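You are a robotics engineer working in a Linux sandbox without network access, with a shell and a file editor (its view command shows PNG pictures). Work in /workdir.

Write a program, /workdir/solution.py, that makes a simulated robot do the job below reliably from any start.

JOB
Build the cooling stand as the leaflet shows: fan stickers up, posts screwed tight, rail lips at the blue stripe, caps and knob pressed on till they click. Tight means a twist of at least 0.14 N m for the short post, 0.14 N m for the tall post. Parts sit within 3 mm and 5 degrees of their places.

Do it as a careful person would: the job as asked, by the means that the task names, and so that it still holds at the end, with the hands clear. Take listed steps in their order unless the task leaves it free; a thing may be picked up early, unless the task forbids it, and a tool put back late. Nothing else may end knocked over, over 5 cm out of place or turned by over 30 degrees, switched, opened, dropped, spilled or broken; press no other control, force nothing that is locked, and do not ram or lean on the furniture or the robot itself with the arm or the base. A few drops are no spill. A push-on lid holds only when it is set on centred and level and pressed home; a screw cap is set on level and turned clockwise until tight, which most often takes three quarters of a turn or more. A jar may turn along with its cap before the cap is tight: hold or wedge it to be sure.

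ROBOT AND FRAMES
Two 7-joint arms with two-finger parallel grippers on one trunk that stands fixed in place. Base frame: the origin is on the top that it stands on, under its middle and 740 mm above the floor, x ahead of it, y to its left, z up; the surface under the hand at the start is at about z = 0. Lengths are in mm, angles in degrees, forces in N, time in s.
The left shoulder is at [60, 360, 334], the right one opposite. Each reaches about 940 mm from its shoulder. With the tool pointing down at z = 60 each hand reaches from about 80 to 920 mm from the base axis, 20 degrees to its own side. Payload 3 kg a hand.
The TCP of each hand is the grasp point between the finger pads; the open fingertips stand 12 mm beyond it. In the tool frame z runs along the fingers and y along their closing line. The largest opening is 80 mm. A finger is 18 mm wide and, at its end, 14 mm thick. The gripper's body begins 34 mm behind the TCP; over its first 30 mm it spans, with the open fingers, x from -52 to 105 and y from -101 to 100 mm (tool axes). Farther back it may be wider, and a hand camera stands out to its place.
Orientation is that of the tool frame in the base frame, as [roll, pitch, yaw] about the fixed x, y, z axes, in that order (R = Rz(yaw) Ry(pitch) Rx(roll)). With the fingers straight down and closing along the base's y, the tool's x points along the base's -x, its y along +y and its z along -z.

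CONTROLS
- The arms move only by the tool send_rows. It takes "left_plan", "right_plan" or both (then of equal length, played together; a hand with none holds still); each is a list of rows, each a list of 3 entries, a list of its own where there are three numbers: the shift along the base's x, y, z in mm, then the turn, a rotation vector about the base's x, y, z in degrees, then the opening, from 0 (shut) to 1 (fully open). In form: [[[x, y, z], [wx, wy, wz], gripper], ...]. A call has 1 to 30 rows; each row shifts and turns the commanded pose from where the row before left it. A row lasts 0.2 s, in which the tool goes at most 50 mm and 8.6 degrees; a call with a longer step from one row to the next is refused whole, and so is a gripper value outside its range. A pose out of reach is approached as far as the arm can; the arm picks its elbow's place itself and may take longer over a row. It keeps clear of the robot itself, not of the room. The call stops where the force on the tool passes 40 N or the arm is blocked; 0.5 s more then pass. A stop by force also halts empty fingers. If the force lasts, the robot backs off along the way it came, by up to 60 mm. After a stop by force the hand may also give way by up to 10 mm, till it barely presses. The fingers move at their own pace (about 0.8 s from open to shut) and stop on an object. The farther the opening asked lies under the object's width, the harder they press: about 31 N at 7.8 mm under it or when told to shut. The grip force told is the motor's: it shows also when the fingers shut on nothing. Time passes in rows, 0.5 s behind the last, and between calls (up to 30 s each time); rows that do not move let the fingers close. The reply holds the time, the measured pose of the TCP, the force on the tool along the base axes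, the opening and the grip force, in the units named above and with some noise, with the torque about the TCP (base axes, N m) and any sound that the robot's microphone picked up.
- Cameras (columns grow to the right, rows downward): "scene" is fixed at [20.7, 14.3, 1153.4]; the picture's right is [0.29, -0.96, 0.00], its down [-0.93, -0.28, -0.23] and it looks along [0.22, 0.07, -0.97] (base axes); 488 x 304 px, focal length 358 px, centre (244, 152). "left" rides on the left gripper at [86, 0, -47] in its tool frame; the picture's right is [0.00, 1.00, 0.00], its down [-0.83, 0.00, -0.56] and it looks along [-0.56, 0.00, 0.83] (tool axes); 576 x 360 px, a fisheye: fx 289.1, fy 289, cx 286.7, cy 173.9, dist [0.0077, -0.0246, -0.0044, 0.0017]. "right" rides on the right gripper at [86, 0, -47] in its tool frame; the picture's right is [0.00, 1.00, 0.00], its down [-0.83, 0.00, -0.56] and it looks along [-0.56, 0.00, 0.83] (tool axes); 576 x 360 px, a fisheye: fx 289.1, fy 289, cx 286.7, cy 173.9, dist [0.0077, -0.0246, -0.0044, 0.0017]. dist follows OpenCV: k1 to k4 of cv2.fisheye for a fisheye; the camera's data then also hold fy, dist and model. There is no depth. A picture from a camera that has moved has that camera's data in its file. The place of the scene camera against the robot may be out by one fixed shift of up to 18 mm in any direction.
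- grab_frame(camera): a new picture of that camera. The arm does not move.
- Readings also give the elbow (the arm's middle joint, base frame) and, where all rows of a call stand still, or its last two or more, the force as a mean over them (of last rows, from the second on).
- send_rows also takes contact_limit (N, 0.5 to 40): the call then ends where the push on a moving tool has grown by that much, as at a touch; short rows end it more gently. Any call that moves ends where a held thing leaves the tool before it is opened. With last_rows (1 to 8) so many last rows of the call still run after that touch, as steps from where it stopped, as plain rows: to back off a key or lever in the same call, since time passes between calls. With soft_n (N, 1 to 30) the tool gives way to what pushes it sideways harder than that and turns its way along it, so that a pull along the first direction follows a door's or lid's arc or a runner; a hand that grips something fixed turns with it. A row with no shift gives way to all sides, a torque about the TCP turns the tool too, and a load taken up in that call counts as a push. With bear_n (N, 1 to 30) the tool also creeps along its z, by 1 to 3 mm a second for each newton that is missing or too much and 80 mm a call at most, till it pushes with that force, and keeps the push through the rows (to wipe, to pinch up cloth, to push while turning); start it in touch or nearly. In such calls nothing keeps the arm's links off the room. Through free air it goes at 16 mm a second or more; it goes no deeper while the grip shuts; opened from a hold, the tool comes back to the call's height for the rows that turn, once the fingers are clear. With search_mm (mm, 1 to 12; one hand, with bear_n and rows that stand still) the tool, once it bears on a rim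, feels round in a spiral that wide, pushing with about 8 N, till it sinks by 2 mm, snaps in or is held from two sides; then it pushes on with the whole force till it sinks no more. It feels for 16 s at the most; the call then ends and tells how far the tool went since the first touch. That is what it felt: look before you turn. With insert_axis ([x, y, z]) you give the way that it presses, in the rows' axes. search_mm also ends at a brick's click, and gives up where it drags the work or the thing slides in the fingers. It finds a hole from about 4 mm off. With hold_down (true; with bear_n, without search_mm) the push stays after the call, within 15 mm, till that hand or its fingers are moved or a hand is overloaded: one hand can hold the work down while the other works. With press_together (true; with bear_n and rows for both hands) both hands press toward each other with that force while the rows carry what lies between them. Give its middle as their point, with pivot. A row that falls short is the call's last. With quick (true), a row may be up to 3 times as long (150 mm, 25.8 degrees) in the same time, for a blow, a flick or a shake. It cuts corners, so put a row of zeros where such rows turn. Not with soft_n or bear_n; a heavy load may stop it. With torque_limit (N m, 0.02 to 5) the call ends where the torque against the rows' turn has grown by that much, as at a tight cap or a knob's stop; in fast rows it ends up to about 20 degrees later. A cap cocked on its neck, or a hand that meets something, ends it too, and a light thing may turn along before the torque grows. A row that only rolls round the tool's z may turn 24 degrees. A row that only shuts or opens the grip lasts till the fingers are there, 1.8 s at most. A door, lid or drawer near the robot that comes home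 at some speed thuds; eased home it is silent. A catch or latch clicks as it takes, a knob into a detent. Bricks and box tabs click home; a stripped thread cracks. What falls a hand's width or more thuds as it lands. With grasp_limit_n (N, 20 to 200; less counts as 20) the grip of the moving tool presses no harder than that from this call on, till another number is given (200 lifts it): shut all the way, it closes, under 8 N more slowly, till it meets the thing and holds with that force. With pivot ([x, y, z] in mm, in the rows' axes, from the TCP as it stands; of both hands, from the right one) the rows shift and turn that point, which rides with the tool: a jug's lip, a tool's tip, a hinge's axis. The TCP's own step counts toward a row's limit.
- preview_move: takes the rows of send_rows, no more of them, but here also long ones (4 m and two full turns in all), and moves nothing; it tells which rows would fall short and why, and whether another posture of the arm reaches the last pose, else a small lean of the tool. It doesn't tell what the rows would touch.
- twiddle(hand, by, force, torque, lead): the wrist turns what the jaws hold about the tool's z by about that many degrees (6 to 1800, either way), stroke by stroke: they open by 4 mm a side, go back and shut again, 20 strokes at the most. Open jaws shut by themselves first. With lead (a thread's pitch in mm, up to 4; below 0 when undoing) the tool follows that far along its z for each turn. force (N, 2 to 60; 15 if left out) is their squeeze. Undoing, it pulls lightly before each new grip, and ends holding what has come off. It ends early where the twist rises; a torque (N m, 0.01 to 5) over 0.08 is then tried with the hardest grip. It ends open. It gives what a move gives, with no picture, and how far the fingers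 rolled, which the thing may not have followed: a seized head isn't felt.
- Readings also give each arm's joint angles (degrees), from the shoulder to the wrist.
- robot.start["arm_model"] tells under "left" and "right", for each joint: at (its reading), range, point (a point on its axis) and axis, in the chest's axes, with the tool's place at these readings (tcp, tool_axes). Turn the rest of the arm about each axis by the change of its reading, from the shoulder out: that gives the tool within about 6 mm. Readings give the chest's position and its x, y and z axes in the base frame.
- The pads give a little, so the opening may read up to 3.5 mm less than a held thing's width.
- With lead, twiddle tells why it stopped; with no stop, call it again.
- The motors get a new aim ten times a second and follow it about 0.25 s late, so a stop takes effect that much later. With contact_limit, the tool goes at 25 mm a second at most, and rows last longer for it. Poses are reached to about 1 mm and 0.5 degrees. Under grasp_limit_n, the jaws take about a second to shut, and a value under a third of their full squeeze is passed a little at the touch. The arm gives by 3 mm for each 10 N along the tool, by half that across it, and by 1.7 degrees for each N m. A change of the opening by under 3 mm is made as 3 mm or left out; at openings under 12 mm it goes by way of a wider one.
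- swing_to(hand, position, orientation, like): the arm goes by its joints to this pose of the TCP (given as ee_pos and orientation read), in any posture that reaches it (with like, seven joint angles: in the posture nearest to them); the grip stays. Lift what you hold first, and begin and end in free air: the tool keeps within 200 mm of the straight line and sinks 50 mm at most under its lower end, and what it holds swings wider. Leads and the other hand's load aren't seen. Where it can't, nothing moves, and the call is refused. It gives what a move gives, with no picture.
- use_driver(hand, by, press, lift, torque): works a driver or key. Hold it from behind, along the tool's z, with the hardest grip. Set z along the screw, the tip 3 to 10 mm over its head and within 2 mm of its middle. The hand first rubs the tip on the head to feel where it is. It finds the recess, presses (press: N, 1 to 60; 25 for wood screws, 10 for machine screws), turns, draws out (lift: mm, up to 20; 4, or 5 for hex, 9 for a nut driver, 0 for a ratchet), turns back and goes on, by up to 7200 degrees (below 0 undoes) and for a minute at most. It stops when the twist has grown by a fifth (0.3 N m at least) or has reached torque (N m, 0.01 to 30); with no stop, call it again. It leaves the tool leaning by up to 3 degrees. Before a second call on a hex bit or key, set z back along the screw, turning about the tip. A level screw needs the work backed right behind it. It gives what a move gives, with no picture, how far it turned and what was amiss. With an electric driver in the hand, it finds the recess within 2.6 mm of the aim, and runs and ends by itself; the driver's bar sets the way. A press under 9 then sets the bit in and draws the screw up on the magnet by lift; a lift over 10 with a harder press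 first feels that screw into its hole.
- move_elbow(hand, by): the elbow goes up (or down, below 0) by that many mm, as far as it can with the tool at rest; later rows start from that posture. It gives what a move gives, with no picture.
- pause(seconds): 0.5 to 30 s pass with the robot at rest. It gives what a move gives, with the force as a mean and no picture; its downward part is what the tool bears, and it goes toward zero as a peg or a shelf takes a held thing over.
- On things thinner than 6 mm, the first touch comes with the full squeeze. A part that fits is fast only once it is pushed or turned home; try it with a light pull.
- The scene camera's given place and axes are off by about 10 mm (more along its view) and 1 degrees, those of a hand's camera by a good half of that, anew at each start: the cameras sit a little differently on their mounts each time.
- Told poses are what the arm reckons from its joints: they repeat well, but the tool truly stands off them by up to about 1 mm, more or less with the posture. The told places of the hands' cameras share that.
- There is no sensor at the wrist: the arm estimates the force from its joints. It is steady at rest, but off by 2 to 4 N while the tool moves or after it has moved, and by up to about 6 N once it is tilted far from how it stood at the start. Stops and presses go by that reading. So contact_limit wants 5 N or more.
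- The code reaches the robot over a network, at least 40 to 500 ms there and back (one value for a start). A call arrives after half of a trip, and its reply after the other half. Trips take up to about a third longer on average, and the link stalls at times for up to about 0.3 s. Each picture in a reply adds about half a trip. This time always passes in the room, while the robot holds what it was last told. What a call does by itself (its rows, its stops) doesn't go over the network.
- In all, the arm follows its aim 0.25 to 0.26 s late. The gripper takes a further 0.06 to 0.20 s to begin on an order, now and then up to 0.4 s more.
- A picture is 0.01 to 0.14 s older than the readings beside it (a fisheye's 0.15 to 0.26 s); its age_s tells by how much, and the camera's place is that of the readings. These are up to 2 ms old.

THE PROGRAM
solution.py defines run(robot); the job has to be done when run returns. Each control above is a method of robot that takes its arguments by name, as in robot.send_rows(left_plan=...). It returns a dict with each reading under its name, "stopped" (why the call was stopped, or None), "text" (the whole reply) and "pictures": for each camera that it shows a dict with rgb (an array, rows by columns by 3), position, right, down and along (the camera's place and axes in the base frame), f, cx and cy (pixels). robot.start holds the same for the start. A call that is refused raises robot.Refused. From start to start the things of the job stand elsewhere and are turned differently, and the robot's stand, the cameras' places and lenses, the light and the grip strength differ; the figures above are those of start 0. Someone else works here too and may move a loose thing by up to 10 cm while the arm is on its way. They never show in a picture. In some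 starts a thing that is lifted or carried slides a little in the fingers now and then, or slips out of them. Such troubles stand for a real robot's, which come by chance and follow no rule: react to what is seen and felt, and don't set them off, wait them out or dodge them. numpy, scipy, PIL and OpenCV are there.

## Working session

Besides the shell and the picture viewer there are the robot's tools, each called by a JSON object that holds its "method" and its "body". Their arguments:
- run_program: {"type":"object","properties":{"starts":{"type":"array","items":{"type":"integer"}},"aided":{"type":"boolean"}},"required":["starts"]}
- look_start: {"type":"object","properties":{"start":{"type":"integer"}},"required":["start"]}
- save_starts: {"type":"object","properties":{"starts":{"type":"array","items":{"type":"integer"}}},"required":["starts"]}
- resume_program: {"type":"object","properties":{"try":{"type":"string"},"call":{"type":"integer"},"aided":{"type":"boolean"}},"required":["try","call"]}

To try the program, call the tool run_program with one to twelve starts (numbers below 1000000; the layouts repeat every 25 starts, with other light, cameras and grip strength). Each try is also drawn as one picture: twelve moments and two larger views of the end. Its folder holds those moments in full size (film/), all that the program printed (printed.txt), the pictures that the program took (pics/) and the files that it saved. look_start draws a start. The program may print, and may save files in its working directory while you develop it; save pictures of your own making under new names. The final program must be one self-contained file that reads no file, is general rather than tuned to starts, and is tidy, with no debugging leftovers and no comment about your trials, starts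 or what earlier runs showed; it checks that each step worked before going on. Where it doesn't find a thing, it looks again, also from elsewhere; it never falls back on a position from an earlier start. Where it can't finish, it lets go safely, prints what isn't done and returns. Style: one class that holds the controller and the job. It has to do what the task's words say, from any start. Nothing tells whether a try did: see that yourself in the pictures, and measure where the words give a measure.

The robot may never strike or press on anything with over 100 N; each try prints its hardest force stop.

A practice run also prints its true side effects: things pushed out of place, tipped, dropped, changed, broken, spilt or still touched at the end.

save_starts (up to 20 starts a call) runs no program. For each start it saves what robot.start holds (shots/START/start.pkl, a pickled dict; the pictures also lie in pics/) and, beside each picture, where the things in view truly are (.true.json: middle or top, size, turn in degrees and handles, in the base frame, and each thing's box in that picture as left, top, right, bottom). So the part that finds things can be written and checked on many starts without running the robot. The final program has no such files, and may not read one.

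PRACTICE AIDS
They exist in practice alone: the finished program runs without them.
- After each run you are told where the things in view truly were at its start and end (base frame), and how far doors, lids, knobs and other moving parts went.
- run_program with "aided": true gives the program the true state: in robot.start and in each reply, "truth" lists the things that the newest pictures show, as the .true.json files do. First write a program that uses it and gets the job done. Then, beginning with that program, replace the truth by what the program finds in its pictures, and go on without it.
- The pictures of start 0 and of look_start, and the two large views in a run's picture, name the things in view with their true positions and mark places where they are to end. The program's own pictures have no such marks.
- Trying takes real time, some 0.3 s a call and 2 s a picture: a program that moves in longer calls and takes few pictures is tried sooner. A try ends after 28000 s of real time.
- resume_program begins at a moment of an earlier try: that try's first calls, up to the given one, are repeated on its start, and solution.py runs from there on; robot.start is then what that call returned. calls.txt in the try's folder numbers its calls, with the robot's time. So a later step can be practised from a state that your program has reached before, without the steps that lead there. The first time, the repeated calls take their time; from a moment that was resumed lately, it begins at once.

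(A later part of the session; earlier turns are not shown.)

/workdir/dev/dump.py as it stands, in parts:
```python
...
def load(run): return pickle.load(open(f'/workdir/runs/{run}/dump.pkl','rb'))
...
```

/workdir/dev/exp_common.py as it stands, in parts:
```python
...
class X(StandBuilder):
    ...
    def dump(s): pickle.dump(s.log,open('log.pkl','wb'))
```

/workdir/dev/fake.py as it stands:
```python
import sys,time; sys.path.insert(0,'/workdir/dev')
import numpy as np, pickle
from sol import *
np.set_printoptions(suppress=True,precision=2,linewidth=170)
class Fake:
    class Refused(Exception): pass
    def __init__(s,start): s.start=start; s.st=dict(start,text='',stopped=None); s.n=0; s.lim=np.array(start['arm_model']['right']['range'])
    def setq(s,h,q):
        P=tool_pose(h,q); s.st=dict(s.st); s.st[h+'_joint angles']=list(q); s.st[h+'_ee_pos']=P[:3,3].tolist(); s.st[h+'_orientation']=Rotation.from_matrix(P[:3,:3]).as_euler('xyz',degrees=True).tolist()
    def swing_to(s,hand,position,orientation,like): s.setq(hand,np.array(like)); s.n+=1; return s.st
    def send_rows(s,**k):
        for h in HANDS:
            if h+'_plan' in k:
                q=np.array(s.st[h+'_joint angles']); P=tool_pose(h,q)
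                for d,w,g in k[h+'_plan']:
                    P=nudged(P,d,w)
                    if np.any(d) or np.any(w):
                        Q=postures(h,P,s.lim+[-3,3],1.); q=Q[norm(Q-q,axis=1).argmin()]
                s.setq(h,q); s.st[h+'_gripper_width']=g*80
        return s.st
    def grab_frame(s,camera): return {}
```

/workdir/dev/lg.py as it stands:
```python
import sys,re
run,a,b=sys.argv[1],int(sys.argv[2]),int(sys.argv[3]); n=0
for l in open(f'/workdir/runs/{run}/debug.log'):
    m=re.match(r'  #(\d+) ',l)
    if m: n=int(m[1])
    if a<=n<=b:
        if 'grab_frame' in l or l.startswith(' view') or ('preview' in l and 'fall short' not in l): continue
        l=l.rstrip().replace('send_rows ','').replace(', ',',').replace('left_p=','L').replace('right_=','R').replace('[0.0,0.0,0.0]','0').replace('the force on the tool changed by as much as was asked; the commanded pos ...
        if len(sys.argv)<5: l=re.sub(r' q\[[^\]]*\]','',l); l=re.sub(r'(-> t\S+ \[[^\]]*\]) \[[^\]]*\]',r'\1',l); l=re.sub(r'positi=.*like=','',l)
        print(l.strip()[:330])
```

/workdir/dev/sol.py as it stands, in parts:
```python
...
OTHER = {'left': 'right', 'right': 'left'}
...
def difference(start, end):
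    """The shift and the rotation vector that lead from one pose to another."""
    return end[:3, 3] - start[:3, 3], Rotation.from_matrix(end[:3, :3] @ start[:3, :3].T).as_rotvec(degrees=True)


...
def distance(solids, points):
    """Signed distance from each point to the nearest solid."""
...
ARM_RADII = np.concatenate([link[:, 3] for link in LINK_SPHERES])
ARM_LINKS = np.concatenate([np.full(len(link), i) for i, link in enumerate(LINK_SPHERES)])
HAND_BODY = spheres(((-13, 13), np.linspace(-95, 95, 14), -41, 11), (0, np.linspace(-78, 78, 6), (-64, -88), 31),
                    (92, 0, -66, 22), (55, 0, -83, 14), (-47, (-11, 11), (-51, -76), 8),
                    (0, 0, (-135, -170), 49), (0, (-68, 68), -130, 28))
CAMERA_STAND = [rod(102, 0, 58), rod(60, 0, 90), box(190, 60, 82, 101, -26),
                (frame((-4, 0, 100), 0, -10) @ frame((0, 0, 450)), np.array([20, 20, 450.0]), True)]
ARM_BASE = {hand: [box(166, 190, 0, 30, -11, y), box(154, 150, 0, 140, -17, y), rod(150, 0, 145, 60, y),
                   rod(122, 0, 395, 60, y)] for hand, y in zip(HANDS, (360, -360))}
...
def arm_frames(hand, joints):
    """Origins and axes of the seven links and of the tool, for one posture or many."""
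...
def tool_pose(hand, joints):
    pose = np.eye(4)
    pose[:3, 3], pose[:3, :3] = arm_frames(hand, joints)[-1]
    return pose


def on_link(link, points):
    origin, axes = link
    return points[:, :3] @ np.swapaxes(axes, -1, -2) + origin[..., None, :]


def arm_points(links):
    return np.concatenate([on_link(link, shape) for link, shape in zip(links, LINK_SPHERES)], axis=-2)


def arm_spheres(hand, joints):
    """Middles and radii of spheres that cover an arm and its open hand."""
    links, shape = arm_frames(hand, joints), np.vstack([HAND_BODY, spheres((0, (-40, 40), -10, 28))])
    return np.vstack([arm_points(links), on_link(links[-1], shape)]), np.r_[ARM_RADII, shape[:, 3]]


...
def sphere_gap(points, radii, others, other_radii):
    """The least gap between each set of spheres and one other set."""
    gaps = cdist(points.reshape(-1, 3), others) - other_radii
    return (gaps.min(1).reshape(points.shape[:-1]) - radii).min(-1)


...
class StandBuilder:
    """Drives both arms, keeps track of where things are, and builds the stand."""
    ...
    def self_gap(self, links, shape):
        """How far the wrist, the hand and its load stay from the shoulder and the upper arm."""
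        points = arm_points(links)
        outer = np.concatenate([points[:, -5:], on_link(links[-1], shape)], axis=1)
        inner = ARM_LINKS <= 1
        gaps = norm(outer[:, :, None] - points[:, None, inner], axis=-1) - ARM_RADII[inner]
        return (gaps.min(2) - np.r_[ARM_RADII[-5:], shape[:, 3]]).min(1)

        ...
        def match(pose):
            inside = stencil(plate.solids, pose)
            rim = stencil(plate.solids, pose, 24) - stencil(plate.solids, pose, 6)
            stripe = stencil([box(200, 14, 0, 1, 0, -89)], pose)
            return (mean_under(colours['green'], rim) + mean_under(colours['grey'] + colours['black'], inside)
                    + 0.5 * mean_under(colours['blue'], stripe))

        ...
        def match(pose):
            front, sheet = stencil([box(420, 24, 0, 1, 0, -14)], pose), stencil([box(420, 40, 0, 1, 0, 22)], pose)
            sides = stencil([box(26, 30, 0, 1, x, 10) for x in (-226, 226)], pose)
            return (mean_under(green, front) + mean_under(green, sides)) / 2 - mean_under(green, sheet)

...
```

```bash
cd /workdir && cat > dev/t34.py <<'E'
from dump import *
import re,glob,ast
rows=[]
for f in sorted(glob.glob('/workdir/runs/020_*/debug.log')):
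    q={}
    for l in open(f):
        m=re.match(r'  #(\d+) (\w+) ',l)
        if not m: continue
        h='left' if 'hand=left' in l or 'left_p=' in l else 'right'
        if m[2]=='swing_to' and h in q and OTHER[h] in q:
            g=np.array(ast.literal_eval(re.search(r'like=(\[.*?\])',l)[1]),float)
            got=re.search(r' q(\[.*?\])',l)
            rows.append((f.split('/')[3][9:],int(m[1]),h,q[h],g,q[OTHER[h]],'REFUSED' in l, np.array(ast.literal_eval(got[1]),float) if got else None))
        k=re.search(r' q(\[.*?\])',l)
        if k: q[h]=np.array(ast.literal_eval(k[1]),float)
pickle.dump(rows,open('/workdir/dev/swings.pkl','wb'))
print(len(rows),sum(r[6] for r in rows))
seen=set()
for r in rows:
    if r[6]:
        s,n,h,a,b,o,_,_=r; J=np.linspace(a,b,13); L=arm_frames(h,J); tcp=L[-1][0]
        key=(s,n//12)
        if key in seen: continue
        seen.add(key)
        stray=norm(tcp-np.linspace(tcp[0],tcp[-1],13),axis=1).max()
        gap=min(sphere_gap(*arm_spheres(h,j),*arm_spheres(OTHER[h],o)) for j in J)
        pts=np.array([arm_spheres(h,j)[0] for j in J]); rad=arm_spheres(h,a)[1]
        mast=(distance(CAMERA_STAND,pts)-rad).min()
        print(s,n,h[0],a.astype(int).tolist(),b.astype(int).tolist(),tcp[0].round().astype(int).tolist(),tcp[-1].round().astype(int).tolist(),f'stray {stray:.0f} arm {gap:.0f} mast {mast:.0f}')
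E
python3 dev/t34.py | awk 'NR==1 || NR%2==0' | head -60
```

```text
1738 167
10 90 r [30, -23, 6, 135, -3, 56, -49] [0, -55, 0, 120, 0, 90, 0] [444, -90, 405] [329, -360, 669] stray 56 arm 317 mast 217
10 120 l [42, -32, 2, 136, 0, 53, -18] [30, -65, 0, 110, 0, 90, 0] [389, 42, 477] [207, 275, 788] stray 56 arm 285 mast 220
10 194 l [24, -29, 8, 131, -3, 55, -65] [15, -65, 0, 110, 0, 90, 0] [464, 112, 493] [224, 316, 788] stray 55 arm 321 mast 217
10 312 l [-33, 38, 79, 150, -64, 43, -191] [-42, 38, 88, 163, -72, 40, -177] [286, 28, 105] [204, 66, 101] stray 1 arm 248 mast 69
10 545 l [15, -23, 0, 136, 0, 55, -54] [-15, -55, 0, 120, 0, 90, 0] [511, 239, 399] [320, 430, 669] stray 52 arm 417 mast 174
10 1036 r [33, 10, -46, 157, 145, 19, -151] [-4, -4, 17, 165, 53, 47, 10] [397, -478, 75] [315, -231, 104] stray 63 arm 490 mast 217
10 1098 l [8, -28, 3, 136, -2, 61, -20] [-15, -55, 0, 120, 0, 90, 0] [494, 281, 425] [320, 430, 669] stray 39 arm 447 mast 174
10 1236 l [24, -25, 1, 135, 0, 57, 30] [-15, -55, 0, 120, 0, 90, 0] [479, 165, 420] [320, 430, 669] stray 60 arm 361 mast 174
12 62 r [16, -16, 23, 120, -12, 67, -94] [0, -55, 0, 120, 0, 90, 0] [471, -62, 452] [329, -360, 669] stray 53 arm 308 mast 217
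12 96 l [4, -22, 30, 128, 70, 31, -45] [15, -65, 0, 110, 0, 90, 0] [508, 0, 524] [224, 316, 788] stray 92 arm 235 mast 206
12 153 l [22, -2, -9, 154, -1, 28, -117] [-15, -55, 0, 120, 0, 90, 0] [462, 267, 145] [320, 430, 669] stray 115 arm 436 mast 174
12 255 l [5, -27, 35, 135, 76, 34, -82] [0, -65, 0, 110, 0, 90, 0] [443, -31, 478] [230, 360, 788] stray 97 arm 255 mast 200
12 291 r [16, -12, 17, 121, -16, 63, -91] [0, -55, 0, 120, 0, 90, 0] [519, -107, 423] [329, -360, 669] stray 54 arm 366 mast 217
12 335 l [-34, 9, 59, 163, 70, -7, 44] [-25, 17, 107, 161, 145, -29, 25] [409, 281, 91] [133, 158, 132] stray 47 arm 232 mast 84
12 414 r [95, 20, -45, 148, -141, -23, 15] [63, 20, 10, 125, -6, 36, 16] [202, -115, 74] [222, 175, 130] stray 105 arm 48 mast 81
12 478 r [57, 19, -46, 149, -141, -22, -84] [58, 19, -13, 139, -76, 6, -81] [323, -260, 75] [375, 29, 87] stray 34 arm 299 mast 204
12 636 r [53, 27, 9, 124, -18, 78, -7] [31, 13, 19, 137, 10, 69, -166] [281, -41, 83] [259, -60, 124] stray 6 arm 198 mast 112
12 1110 r [29, -28, -2, 137, 0, 59, -88] [0, -55, 0, 120, 0, 90, 0] [455, -158, 420] [329, -360, 669] stray 43 arm 413 mast 217
12 1236 r [30, -26, 6, 121, -2, 62, 3] [15, -65, 0, 110, 0, 90, 0] [455, -74, 546] [224, -316, 788] stray 51 arm 321 mast 217
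12 1333 l [31, -29, -3, 138, 0, 59, -30] [-15, -55, 0, 120, 0, 90, 0] [446, 154, 419] [320, 430, 669] stray 61 arm 391 mast 174
12 1495 r [-5, -9, 46, 133, -27, 68, -70] [0, -55, 0, 120, 0, 90, 0] [450, -127, 293] [329, -360, 669] stray 66 arm 301 mast 193
12 1559 r [35, -25, 0, 133, 0, 60, -55] [0, -55, 0, 120, 0, 90, 0] [438, -96, 431] [329, -360, 669] stray 52 arm 368 mast 217
18 108 r [21, -1, 20, 98, -16, 76, -72] [0, -55, 0, 120, 0, 90, 0] [531, -15, 498] [329, -360, 669] stray 63 arm 246 mast 217
18 195 l [34, -24, 11, 124, -6, 58, -56] [30, -65, 0, 110, 0, 90, 0] [419, 12, 510] [207, 275, 788] stray 53 arm 245 mast 216
18 374 l [20, -21, 1, 132, 0, 56, 13] [-15, -55, 0, 120, 0, 90, 0] [512, 187, 416] [320, 430, 669] stray 58 arm 420 mast 174
18 464 l [22, -16, 2, 124, -4, 60, -3] [-15, -55, 0, 120, 0, 90, 0] [532, 160, 436] [320, 430, 669] stray 63 arm 347 mast 174
18 585 l [24, -13, 1, 113, 0, 68, -3] [-15, -55, 0, 120, 0, 90, 0] [541, 135, 491] [320, 430, 669] stray 62 arm 369 mast 174
18 896 l [9, -30, 3, 138, 0, 61, -4] [-15, -55, 0, 120, 0, 90, 0] [481, 271, 422] [320, 430, 669] stray 40 arm 447 mast 174
18 1148 l [24, -28, 1, 139, 0, 56, -13] [-15, -55, 0, 120, 0, 90, 0] [463, 172, 409] [320, 430, 669] stray 59 arm 406 mast 174
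2 61 r [15, -4, 25, 104, -18, 76, -95] [0, -55, 0, 120, 0, 90, 0] [520, -41, 476] [329, -360, 669] stray 57 arm 259 mast 217
2 186 l [-32, 2, -1, 164, 0, 14, 55] [-61, 22, 82, 156, 132, -30, 41] [357, 553, 87] [312, 324, 110] stray 91 arm 458 mast 248
2 428 l [13, -28, -1, 144, 0, 52, 4] [-15, -55, 0, 120, 0, 90, 0] [485, 269, 373] [320, 430, 669] stray 51 arm 312 mast 174
2 531 l [25, -33, -1, 132, 0, 59, -42] [0, -65, 0, 110, 0, 90, 0] [470, 178, 506] [230, 360, 788] stray 58 arm 375 mast 217
2 822 r [34, -21, 1, 128, 0, 60, -14] [0, -55, 0, 120, 0, 90, 0] [459, -80, 443] [329, -360, 669] stray 53 arm 352 mast 217
2 994 r [-11, 10, 13, 157, 95, 46, 16] [-23, 12, 26, 148, 41, 49, -152] [415, -251, 80] [416, -257, 92] stray 10 arm 448 mast 227
2 1056 l [10, -29, 2, 137, 1, 61, 3] [-15, -55, 0, 120, 0, 90, 0] [486, 267, 424] [320, 430, 669] stray 40 arm 427 mast 174
2 1253 r [27, -9, 5, 108, -4, 69, -12] [0, -55, 0, 120, 0, 90, 0] [535, -75, 496] [329, -360, 669] stray 53 arm 332 mast 217
5 128 r [26, -30, -2, 139, 0, 59, -90] [0, -55, 0, 120, 0, 90, 0] [455, -184, 418] [329, -360, 669] stray 40 arm 377 mast 217
5 209 l [-3, 10, -47, 161, -150, -14, -18] [30, 4, -23, 164, -75, 1, -19] [219, 493, 73] [379, 245, 85] stray 46 arm 444 mast 217
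5 278 r [29, -20, 2, 130, -1, 58, -17] [0, -55, 0, 120, 0, 90, 0] [479, -111, 421] [329, -360, 669] stray 51 arm 380 mast 217
5 432 l [-39, 39, 84, 158, -70, 42, -137] [-45, 38, 87, 162, -72, 41, -110] [239, 54, 100] [232, 77, 99] stray 0 arm 256 mast 77
5 767 r [33, -13, -6, 116, 6, 66, 9] [0, -55, 0, 120, 0, 90, 0] [524, -107, 469] [329, -360, 669] stray 49 arm 382 mast 217
5 949 r [40, -27, -1, 125, 2, 60, 7] [0, -65, 0, 110, 0, 90, 0] [431, -54, 522] [230, -360, 788] stray 79 arm 311 mast 217
5 1078 r [-13, 15, 3, 148, 54, 58, 19] [5, 7, 16, 153, 36, 53, -159] [408, -313, 78] [325, -180, 95] stray 10 arm 433 mast 219
5 1233 l [10, -33, 6, 145, 4, 55, 24] [-15, -55, 0, 120, 0, 90, 0] [459, 241, 393] [320, 430, 669] stray 47 arm 442 mast 174
7 4 r [6, -26, 2, 120, 0, 74, 9] [0, -55, 0, 120, 0, 90, 0] [509, -296, 525] [329, -360, 669] stray 17 arm 368 mast 218
7 102 l [-105, 6, 47, 165, 155, -12, 49] [-39, 1, 32, 168, 81, 1, 43] [124, 530, 75] [344, 476, 85] stray 60 arm 464 mast 257
7 175 l [-13, 9, -38, 160, -156, -14, -44] [18, 5, -19, 161, -78, 2, -42] [214, 500, 75] [412, 294, 89] stray 39 arm 444 mast 217
7 230 r [25, -8, 11, 113, -15, 67, -92] [0, -55, 0, 120, 0, 90, 0] [525, -69, 451] [329, -360, 669] stray 60 arm 334 mast 217
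7 374 r [92, 20, -48, 148, -139, -23, 82] [66, 10, 0, 138, 0, 32, 51] [230, -125, 77] [262, 95, 142] stray 100 arm 167 mast 67
7 466 r [38, -39, 0, 139, 0, 58, -84] [15, -65, 0, 110, 0, 90, 0] [389, -103, 487] [224, -316, 788] stray 56 arm 372 mast 217
```

```bash
cd /workdir && cat > dev/t35.py <<'E'
from dump import *
from fake import Fake
rows=pickle.load(open('/workdir/dev/swings.pkl','rb'))
D=load('020_start5'); b=StandBuilder(Fake(D['start'])); print(b.limits.T)
import re,glob
T={(f.split('/')[3][9:],int(m[1])) for f in glob.glob('/workdir/runs/020_*/debug.log') for m in re.finditer(r'TROUBLE #(\d+) .*would not swing',open(f).read())}
for r in rows:
    s,n,h,a,g,o,ref,got=r
    if (s,n) in T:
        J=np.array([a,g]); L=arm_frames(h,J); pts=arm_points(L)
        hp=on_link(L[-1],HAND_BODY)
        f=lambda S,p,r:(distance(S,p)-r).min(-1).round().astype(int).tolist()
        print(s,n,h[0],a.astype(int).tolist(),g.astype(int).tolist(),L[-1][0][1].round().astype(int).tolist(),'self',b.self_gap(L,HAND_BODY).round(),'mast',f(CAMERA_STAND,pts,ARM_RADII),f(CAMERA_STAND,hp,HAND_BODY[:,3]),'base',f(ARM_BASE[h],pts[:,ARM_LINKS>=3],ARM_RADII[ARM_LINKS>=3]),f(ARM_BASE[h],hp,HAND_BODY[:,3]),'ob',f(ARM_BASE[OTHER[h]],np.concatenate([pts,hp],1),np.r_[ARM_RADII,HAND_BODY[:,3]]),'low',(pts[...,2]-ARM_RADII).min(1).round())
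d=np.array([np.abs(r[7]-r[4]).max() for r in rows if r[7] is not None]); print(np.percentile(d,[50,90,99,100]))
E
python3 dev/t35.py; python3 dev/lg.py 020_start12 98 112 q | cut -c1-230
```

```text
[[-164.  -99. -164.    6. -164.  -33. -209.]
 [ 164.   99.  164.  174.  164.  179.  119.]]
10 128 r [35, 51, 42, 84, -16, 60, -81] [38, 67, 50, 79, -19, 56, -92] [192, 343, 74] self [405. 409.] mast [222, 224] [274, 238] base [192, 205] [526, 522] ob [131, 35] low [274. 185.]
10 317 l [-40, 39, 86, 160, -70, 41, -181] [-41, 38, 87, 162, -71, 41, -179] [210, 66, 99] self [39. 28.] mast [192, 181] [75, 72] base [81, 71] [185, 172] ob [258, 263] low [240. 236.]
10 323 l [-41, 38, 87, 162, -71, 41, -168] [-41, 38, 87, 162, -71, 41, -164] [210, 66, 99] self [28. 28.] mast [181, 181] [59, 56] base [71, 71] [186, 191] ob [265, 267] low [236. 236.]
10 327 l [-41, 38, 87, 162, -71, 41, -168] [-41, 38, 87, 162, -71, 41, -162] [210, 66, 99] self [28. 28.] mast [181, 181] [59, 55] base [71, 71] [186, 194] ob [265, 268] low [236. 236.]
12 106 r [43, 56, 39, 81, -30, 68, -110] [43, 65, 48, 75, -33, 65, -108] [204, 336, 75] self [402. 408.] mast [206, 205] [266, 259] base [195, 203] [511, 531] ob [76, 31] low [214. 205.]
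12 264 r [58, 50, 2, 68, -2, 62, -21] [63, 56, 1, 63, -1, 61, -23] [403, 332, 121] self [423. 426.] mast [166, 138] [390, 372] base [192, 196] [585, 593] ob [180, 131] low [276. 258.]
12 1246 l [65, 26, 8, 120, -7, 34, -42] [72, 30, 6, 119, -6, 31, -46] [180, -214, 74] self [343. 346.] mast [123, 91] [136, 113] base [185, 185] [419, 410] ob [103, 59] low [242. 211.]
12 1344 r [-38, 49, 94, 161, -70, 53, -168] [-39, 49, 94, 162, -72, 52, -167] [170, -44, 127] self [36. 29.] mast [145, 143] [63, 61] base [73, 68] [197, 194] ob [232, 235] low [266. 264.]
12 1351 r [-39, 50, 94, 161, -72, 53, -178] [-39, 49, 94, 162, -71, 52, -182] [168, -45, 127] self [34. 30.] mast [150, 144] [71, 73] base [73, 69] [185, 174] ob [235, 239] low [268. 264.]
5 431 l [-39, 39, 84, 158, -70, 42, -137] [-45, 38, 87, 162, -72, 41, -140] [232, 77, 99] self [49. 27.] mast [202, 199] [77, 71] base [92, 71] [224, 200] ob [288, 311] low [237. 236.]
5 437 l [-44, 38, 86, 161, -71, 40, -117] [-44, 38, 86, 162, -71, 41, -114] [228, 79, 95] self [33. 28.] mast [203, 196] [89, 82] base [76, 72] [207, 197] ob [287, 290] low [237. 232.]
5 442 l [-44, 38, 86, 161, -71, 40, -108] [-44, 38, 86, 161, -71, 40, -103] [236, 71, 100] self [33. 33.] mast [203, 203] [99, 105] base [76, 76] [208, 202] ob [284, 283] low [237. 237.]
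5 958 l [49, 41, 14, 79, -18, 59, 89] [58, 51, 18, 75, -16, 57, 94] [303, -341, 119] self [410. 415.] mast [195, 147] [381, 292] base [187, 193] [565, 558] ob [184, 60] low [276. 256.]
7 201 r [58, 48, 2, 71, -2, 61, -18] [63, 54, 1, 66, -1, 60, -20] [400, 326, 126] self [421. 424.] mast [166, 139] [388, 370] base [190, 195] [577, 585] ob [179, 129] low [276. 263.]
[  1.    5.   26.4 142. ]
#98 swing_to hand=left positi=[224,316,788] orient=[180,45,165] like=[15,-65,0,110,0,90,0] -> t186.7 [224.3,316.1,788.2] [-179.9,45.3,164.9] F[-1,-0.3,1.5] T0.2 w60.3 g0.1 q[-127,-59,-8,100,84,162,-66]
#99 swing_to hand=right positi=[442,-265,272] orient=[148,11,-40] like=[44,-2,-26,128,-9,87,-121] -> t191.3 [442.5,-264.3,271.7] [147.6,10.6,-39.5] F[0.2,2.9,-0.7] T0.16 w60.0 g0.0 q[42,-2,-24,128,-9,87,-121]
#100 swing_to hand=right positi=[215,335,76] orient=[180,15,17] like=[43,65,48,75,-33,65,-108] REFUSED it found no way there; nothing moved
#101 swing_to hand=right positi=[435,59,145] orient=[150,3,-1] like=[43,31,12,101,-21,76,-115] -> t193.4 [435.3,59.3,145.5] [149.9,2.5,-1.6] F[-0.1,2.6,0.4] T07 w60.0 g0.0 q[42,32,13,101,-22,76,-114]
#102 swing_to hand=right positi=[215,335,76] orient=[180,15,17] like=[43,65,48,75,-33,65,-108] REFUSED it found no way there; nothing moved
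#103 swing_to hand=right positi=[328,214,87] orient=[162,7,11] like=[42,48,30,88,-27,71,-111] -> t194.9 [327.7,214.7,86.5] [162.3,7.6,11.5] F[0.6,1,-0.4] T-0.24 w60.0 g0.0 q[42,48,30,88,-28,71,-111]
#104 swing_to hand=right positi=[215,335,76] orient=[180,15,17] like=[43,65,48,75,-33,65,-108] REFUSED it found no way there; nothing moved
#105 swing_to hand=right positi=[268,279,75] orient=[171,11,15] like=[42,57,39,81,-30,68,-109] -> t196.2 [267.8,279.2,75.2] [170.7,10.9,15.4] F[-0.4,1.3,-0.2] T0.03 w60.0 g0.0 q[43,56,39,81,-30,68,-110]
#106 swing_to hand=right positi=[215,335,76] orient=[180,15,17] like=[43,65,48,75,-33,65,-108] REFUSED it found no way there; nothing moved
TROUBLE #106 v18 the right arm would not swing: it found no way there; nothing moved
MOVE #106 fan at [215. 335.   8.] l cost 14 tilts (-15,-15) table [440. 240.   0.]
#107 L(1,0,0,0.75) -> t197.6 [224.4,315.9,788.2] [-179.8,45.3,164.9] F[-1.2,0.4,1.5] T0.28 w60.3 g0.0 q[-127,-59,-8,100,84,162,-66]
#108 swing_to hand=right positi=[509,-33,287] orient=[175,-15,-77] like=[21,11,19,111,-15,72,-55] -> t200.2 [508.2,-33.1,287] [175,-14.8,-77.6] F[1.1,2.3,-0.4] T04 w60.0 g0.1 q[21,11,20,111,-15,72,-55]
#109 swing_to hand=right positi=[427,-360,413] orient=[-180,0,-180] like=[0,-35,0,140,0,75,0] -> t202.3 [426.3,-360.1,413.9] [179.9,0.1,179.8] F[0,1.8,-1.2] T0.06 w60.0 g0.1 q[-1,-35,1,140,1,75,0]
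#110 swing_to hand=right positi=[329,-360,669] orient=[-180,25,-180] like=[0,-55,0,120,0,90,0] -> t204.5 [329.9,-359.9,668.7] [-179.9,24.8,-180] F[-0.9,1.3,0] T01 w60.0 g0.1 q[0,-55,0,120,0,90,0]
#111 swing_to hand=left positi=[131,825,407] orient=[164,-14,-164] like=[-47,-22,-25,130,-32,68,-44] -> t208.1 [130.9,825.4,407.1] [164.3,-14.3,-164] F[-2.7,1.1,0] T01 w60.3 g0.0 q[-46,-22,-25,130,-32,68,-44]
#112 swing_to hand=left positi=[454,668,215] orient=[155,-33,112] like=[-6,-3,-33,146,-90,21,-33] -> t210.5 [453.8,667.9,214.9] [154.8,-33.2,111.7] F[-0.7,-0.7,0.5] T0.04 w60.3 g0.1 q[-8,-3,-31,146,-90,21,-33]
```

```bash
cd /workdir && cat > dev/t36.py <<'E'
from dump import *
from fake import Fake
rows=pickle.load(open('/workdir/dev/swings.pkl','rb'))
D=load('020_start5'); b=StandBuilder(Fake(D['start']))
X=[]
for r in rows:
    s,n,h,a,g,o,ref,got=r
    J=np.linspace(a,g,9); L=arm_frames(h,J); tcp=L[-1][0]; pts=arm_points(L); hp=on_link(L[-1],HAND_BODY)
    P=np.concatenate([pts,hp],1); R=np.r_[ARM_RADII,HAND_BODY[:,3]]
    rot=norm(difference(tool_pose(h,a),tool_pose(h,g))[1])
    X.append((ref,b.self_gap(L,HAND_BODY).min(),(distance(ARM_BASE[OTHER[h]],P)-R).min(),sphere_gap(P,R,*arm_spheres(OTHER[h],o)).min(),(distance(CAMERA_STAND,P)-R).min(),(distance(ARM_BASE[h],hp)-HAND_BODY[:,3]).min(),tcp[-1,2],tcp[-1,2]-tcp[0,2],norm(tcp[-1]-tcp[0]),np.abs(g-a).max(),rot,0 if got is None else np.abs(got-g).max()))
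X=np.array(X); names='ref self obase arm mast own z dz dist dq rot dev'.split()
for i,e in ((1,[0,20,30,33,36,40,50,70]),(2,[0,20,30,40,50,60,80,120]),(3,[0,20,30,40,50,60,80]),(4,[0,20,30,40,50,60]),(5,[0,20,30,40,60]),(9,[0,20,40,60,80,100,130,160,200]),(10,[0,30,60,90,120,150]),(7,[-900,-300,0,100,200,250,300,400])):
    k=np.digitize(X[:,i],e); print(names[i],' '.join(f'{e[j-1] if j else "<"}:{int(X[k==j,0].sum())}/{(k==j).sum()}' for j in range(len(e)+1) if (k==j).any()))
m=X[:,6]>660; k=np.digitize(X[:,8],[0,150,200,250,300,350,400,500]); print('parked by dist',[(int(X[m&(k==j),0].sum()),int((m&(k==j)).sum())) for j in range(1,9)])
for r,x in zip(rows,X):
    if x[-1]>9: print(r[0],r[1],r[2][0],r[3].astype(int).tolist(),r[4].astype(int).tolist(),r[7].astype(int).tolist(),x[1:6].round())
E
python3 dev/t36.py
```

```text
self 0:6/17 20:33/43 30:1/15 33:0/4 36:0/6 40:2/39 50:4/88 70:121/1526
obase 0:0/13 20:0/72 30:7/21 40:0/14 50:4/24 60:7/59 80:4/118 120:145/1417
arm <:11/16 0:11/33 20:0/34 30:0/13 40:1/55 50:0/39 60:1/83 80:143/1465
mast <:0/1 0:0/7 20:0/24 30:0/38 40:2/44 50:10/61 60:155/1563
own 20:0/1 30:3/8 40:8/39 60:156/1690
dq 0:34/305 20:48/446 40:29/397 60:25/260 80:15/107 100:3/68 130:7/52 160:6/59 200:0/44
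rot 0:62/643 30:47/482 60:27/281 90:14/126 120:15/86 150:2/120
dz -900:2/76 -300:56/703 0:38/613 100:12/190 200:25/39 250:24/55 300:8/51 400:2/11
parked by dist [(0, 33), (3, 43), (6, 44), (0, 7), (10, 13), (25, 31), (27, 30), (5, 7)]
10 122 l [36, -48, 1, 123, 0, 71, -9] [30, -65, 0, 110, 0, 90, 0] [-72, -64, -3, 103, 62, 132, -55] [332. 509. 323. 220. 308.]
10 178 l [11, -7, 1, 152, 0, 35, -108] [49, 1, 0, 153, 0, 26, -134] [31, 1, 18, 153, 0, 26, -134] [221. 318. 263. 193. 251.]
10 196 l [19, -47, 4, 121, -1, 73, -32] [15, -65, 0, 110, 0, 90, 0] [-127, -59, -8, 99, 84, 162, -67] [338. 524. 378. 217. 329.]
10 575 r [22, -44, 1, 116, 1, 74, 16] [15, -65, 0, 110, 0, 90, 0] [-127, -59, -8, 99, 84, 162, -66] [338. 524. 407. 217. 341.]
10 604 l [61, -2, 20, 160, 0, 22, -132] [41, -2, 27, 155, 0, 26, -131] [54, -1, 14, 155, 0, 26, -130] [155. 173.  81.  19. 220.]
10 1026 r [38, 12, 42, 138, -14, 33, -61] [57, -1, -9, 160, 110, -5, -138] [41, -2, 8, 160, 106, -4, -134] [129. 100. 107.  41. 167.]
10 1049 r [0, 8, 18, 160, 69, 58, 15] [-3, -2, 33, 145, 18, 68, 18] [7, -1, 23, 145, 18, 68, 19] [161. 422. 409. 221. 119.]
12 98 l [10, -44, 14, 119, 34, 60, -22] [15, -65, 0, 110, 0, 90, 0] [-127, -59, -8, 100, 84, 162, -66] [338. 522. 282. 212. 349.]
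12 257 l [2, -46, 18, 122, 38, 62, -41] [0, -65, 0, 110, 0, 90, 0] [-124, -62, -6, 100, 74, 148, -62] [337. 511. 296. 203. 340.]
12 325 l [-30, -9, 19, 163, 7, 25, 26] [-31, 2, 0, 165, 0, 14, 58] [-42, 2, 12, 165, 0, 13, 58] [147. 533. 456. 246. 175.]
12 531 l [82, -9, -2, 164, -11, 22, 59] [72, 1, 0, 150, 0, 29, -158] [84, 1, -12, 150, 0, 29, -158] [148. 160. 118.  30. 202.]
12 534 l [84, 1, -12, 150, 0, 29, -158] [71, 0, 0, 151, 0, 29, -139] [83, 0, -12, 151, 0, 29, -139] [227. 164. 123.  65. 279.]
12 665 r [59, -5, -3, 158, 0, 28, -174] [57, 0, 0, 164, 0, 16, 87] [45, 0, 12, 164, 0, 16, 86] [159. 274. 287.  99. 172.]
12 1115 l [-22, -3, 1, 126, 0, 56, 16] [20, 1, 1, 134, 0, 45, 24] [-1, 1, 21, 134, -1, 45, 24] [305. 502. 417. 217. 340.]
12 1238 r [22, -45, 3, 116, -1, 76, 1] [15, -65, 0, 110, 0, 90, 0] [-127, -59, -8, 99, 84, 162, -67] [338. 524. 394. 217. 333.]
18 29 l [48, 2, 5, 144, 0, 34, -147] [62, -2, 0, 150, 0, 33, 102] [48, -2, 14, 150, 1, 32, 101] [237. 227. 183. 129. 255.]
18 61 r [50, 2, 4, 144, -1, 34, -146] [62, -2, 0, 150, 0, 33, 102] [49, -3, 14, 150, 1, 32, 102] [237. 227. 175. 129. 255.]
18 197 l [32, -45, 6, 117, -2, 74, -28] [30, -65, 0, 110, 0, 90, 0] [159, -61, 6, 100, -76, 152, 64] [338. 506. 327. 220. 342.]
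18 980 r [24, -44, 2, 113, 0, 77, -7] [15, -65, 0, 110, 0, 90, 0] [-127, -59, -8, 99, 84, 162, -67] [338. 524. 392. 217. 346.]
18 1161 r [5, 10, 0, 156, 0, 15, -86] [37, 1, 3, 151, 0, 28, -49] [25, 2, 14, 150, -1, 28, -49] [204. 374. 299. 217. 211.]
2 215 l [-42, -7, 16, 171, 6, 16, 58] [-31, -29, 87, 167, 66, 32, 84] [-39, -16, 47, 168, 26, 25, 72] [ 57. 345. 279. 108. 142.]
2 218 l [-39, -16, 47, 169, 26, 25, 72] [1, 2, -1, 136, 0, 76, 0] [-12, 2, 12, 136, 0, 76, 0] [ 81. 521. 433. 208. 143.]
2 399 r [25, -41, 3, 112, -2, 76, -45] [15, -65, 0, 110, 0, 90, 0] [30, -43, 6, 111, -6, 82, -39] [338. 524. 354. 217. 352.]
2 533 l [13, -49, -1, 121, 0, 74, -20] [0, -65, 0, 110, 0, 90, 0] [-82, -64, -1, 104, 52, 119, -47] [338. 521. 432. 217. 317.]
2 984 r [21, 28, 19, 85, 37, 76, -49] [-13, 0, 14, 141, 94, 63, 17] [-2, 0, 4, 141, 94, 62, 17] [266. 402. 313. 217. 313.]
5 212 l [27, 4, -20, 164, -75, 1, -18] [63, -2, 0, 167, 0, 16, -19] [51, -2, 13, 166, 2, 16, -21] [ 86. 311. 263.  51. 142.]
5 230 l [24, -49, 3, 124, 0, 71, -5] [15, -65, 0, 110, 0, 90, 0] [-75, -64, -2, 103, 56, 125, -51] [327. 524. 356. 217. 302.]
5 470 l [66, 9, 1, 139, 0, 32, -63] [58, 35, 34, 129, 42, -11, -67] [58, 35, 32, 131, 32, -11, -57] [285.  31.  52.  44. 320.]
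5 619 r [60, 9, 15, 152, -6, 18, 87] [64, 0, -4, 139, -39, 49, 31] [52, 0, 9, 139, -38, 49, 30] [198. 146. 120.  35. 242.]
5 951 r [20, -46, 0, 117, 1, 75, 3] [0, -65, 0, 110, 0, 90, 0] [-124, -62, -6, 100, 73, 148, -62] [338. 521. 427. 217. 330.]
5 1217 l [4, 7, -3, 160, 1, 13, 86] [-7, -1, 8, 161, 0, 20, 87] [4, -1, -3, 161, 0, 20, 87] [165. 521. 447. 219. 191.]
5 1247 r [26, -3, 4, 160, 1, 23, -111] [55, 1, 0, 151, 0, 28, -132] [39, 1, 16, 151, 0, 28, -132] [178. 270. 226. 165. 202.]
7 178 l [18, 5, -19, 161, -77, 2, -44] [50, 2, 0, 161, 0, 17, -40] [35, 2, 14, 161, -1, 17, -39] [102. 354. 281. 133. 163.]
7 194 l [10, -48, 3, 123, -1, 72, -9] [0, -65, 0, 110, 0, 90, 0] [-124, -62, -6, 100, 74, 148, -62] [330. 521. 409. 217. 306.]
7 273 l [-30, 1, 0, 166, 1, 13, 57] [50, 2, 0, 161, 0, 17, 50] [33, 2, 17, 161, -2, 18, 51] [149. 322. 281. 136. 172.]
7 289 l [30, -48, 5, 123, 0, 71, 12] [30, -65, 0, 110, 0, 90, 0] [-71, -63, -3, 102, 62, 132, -55] [333. 508. 305. 220. 309.]
7 398 r [26, -42, 1, 113, -1, 75, 21] [15, -65, 0, 110, 0, 90, 0] [-127, -60, -8, 99, 84, 162, -67] [338. 524. 343. 217. 349.]
```

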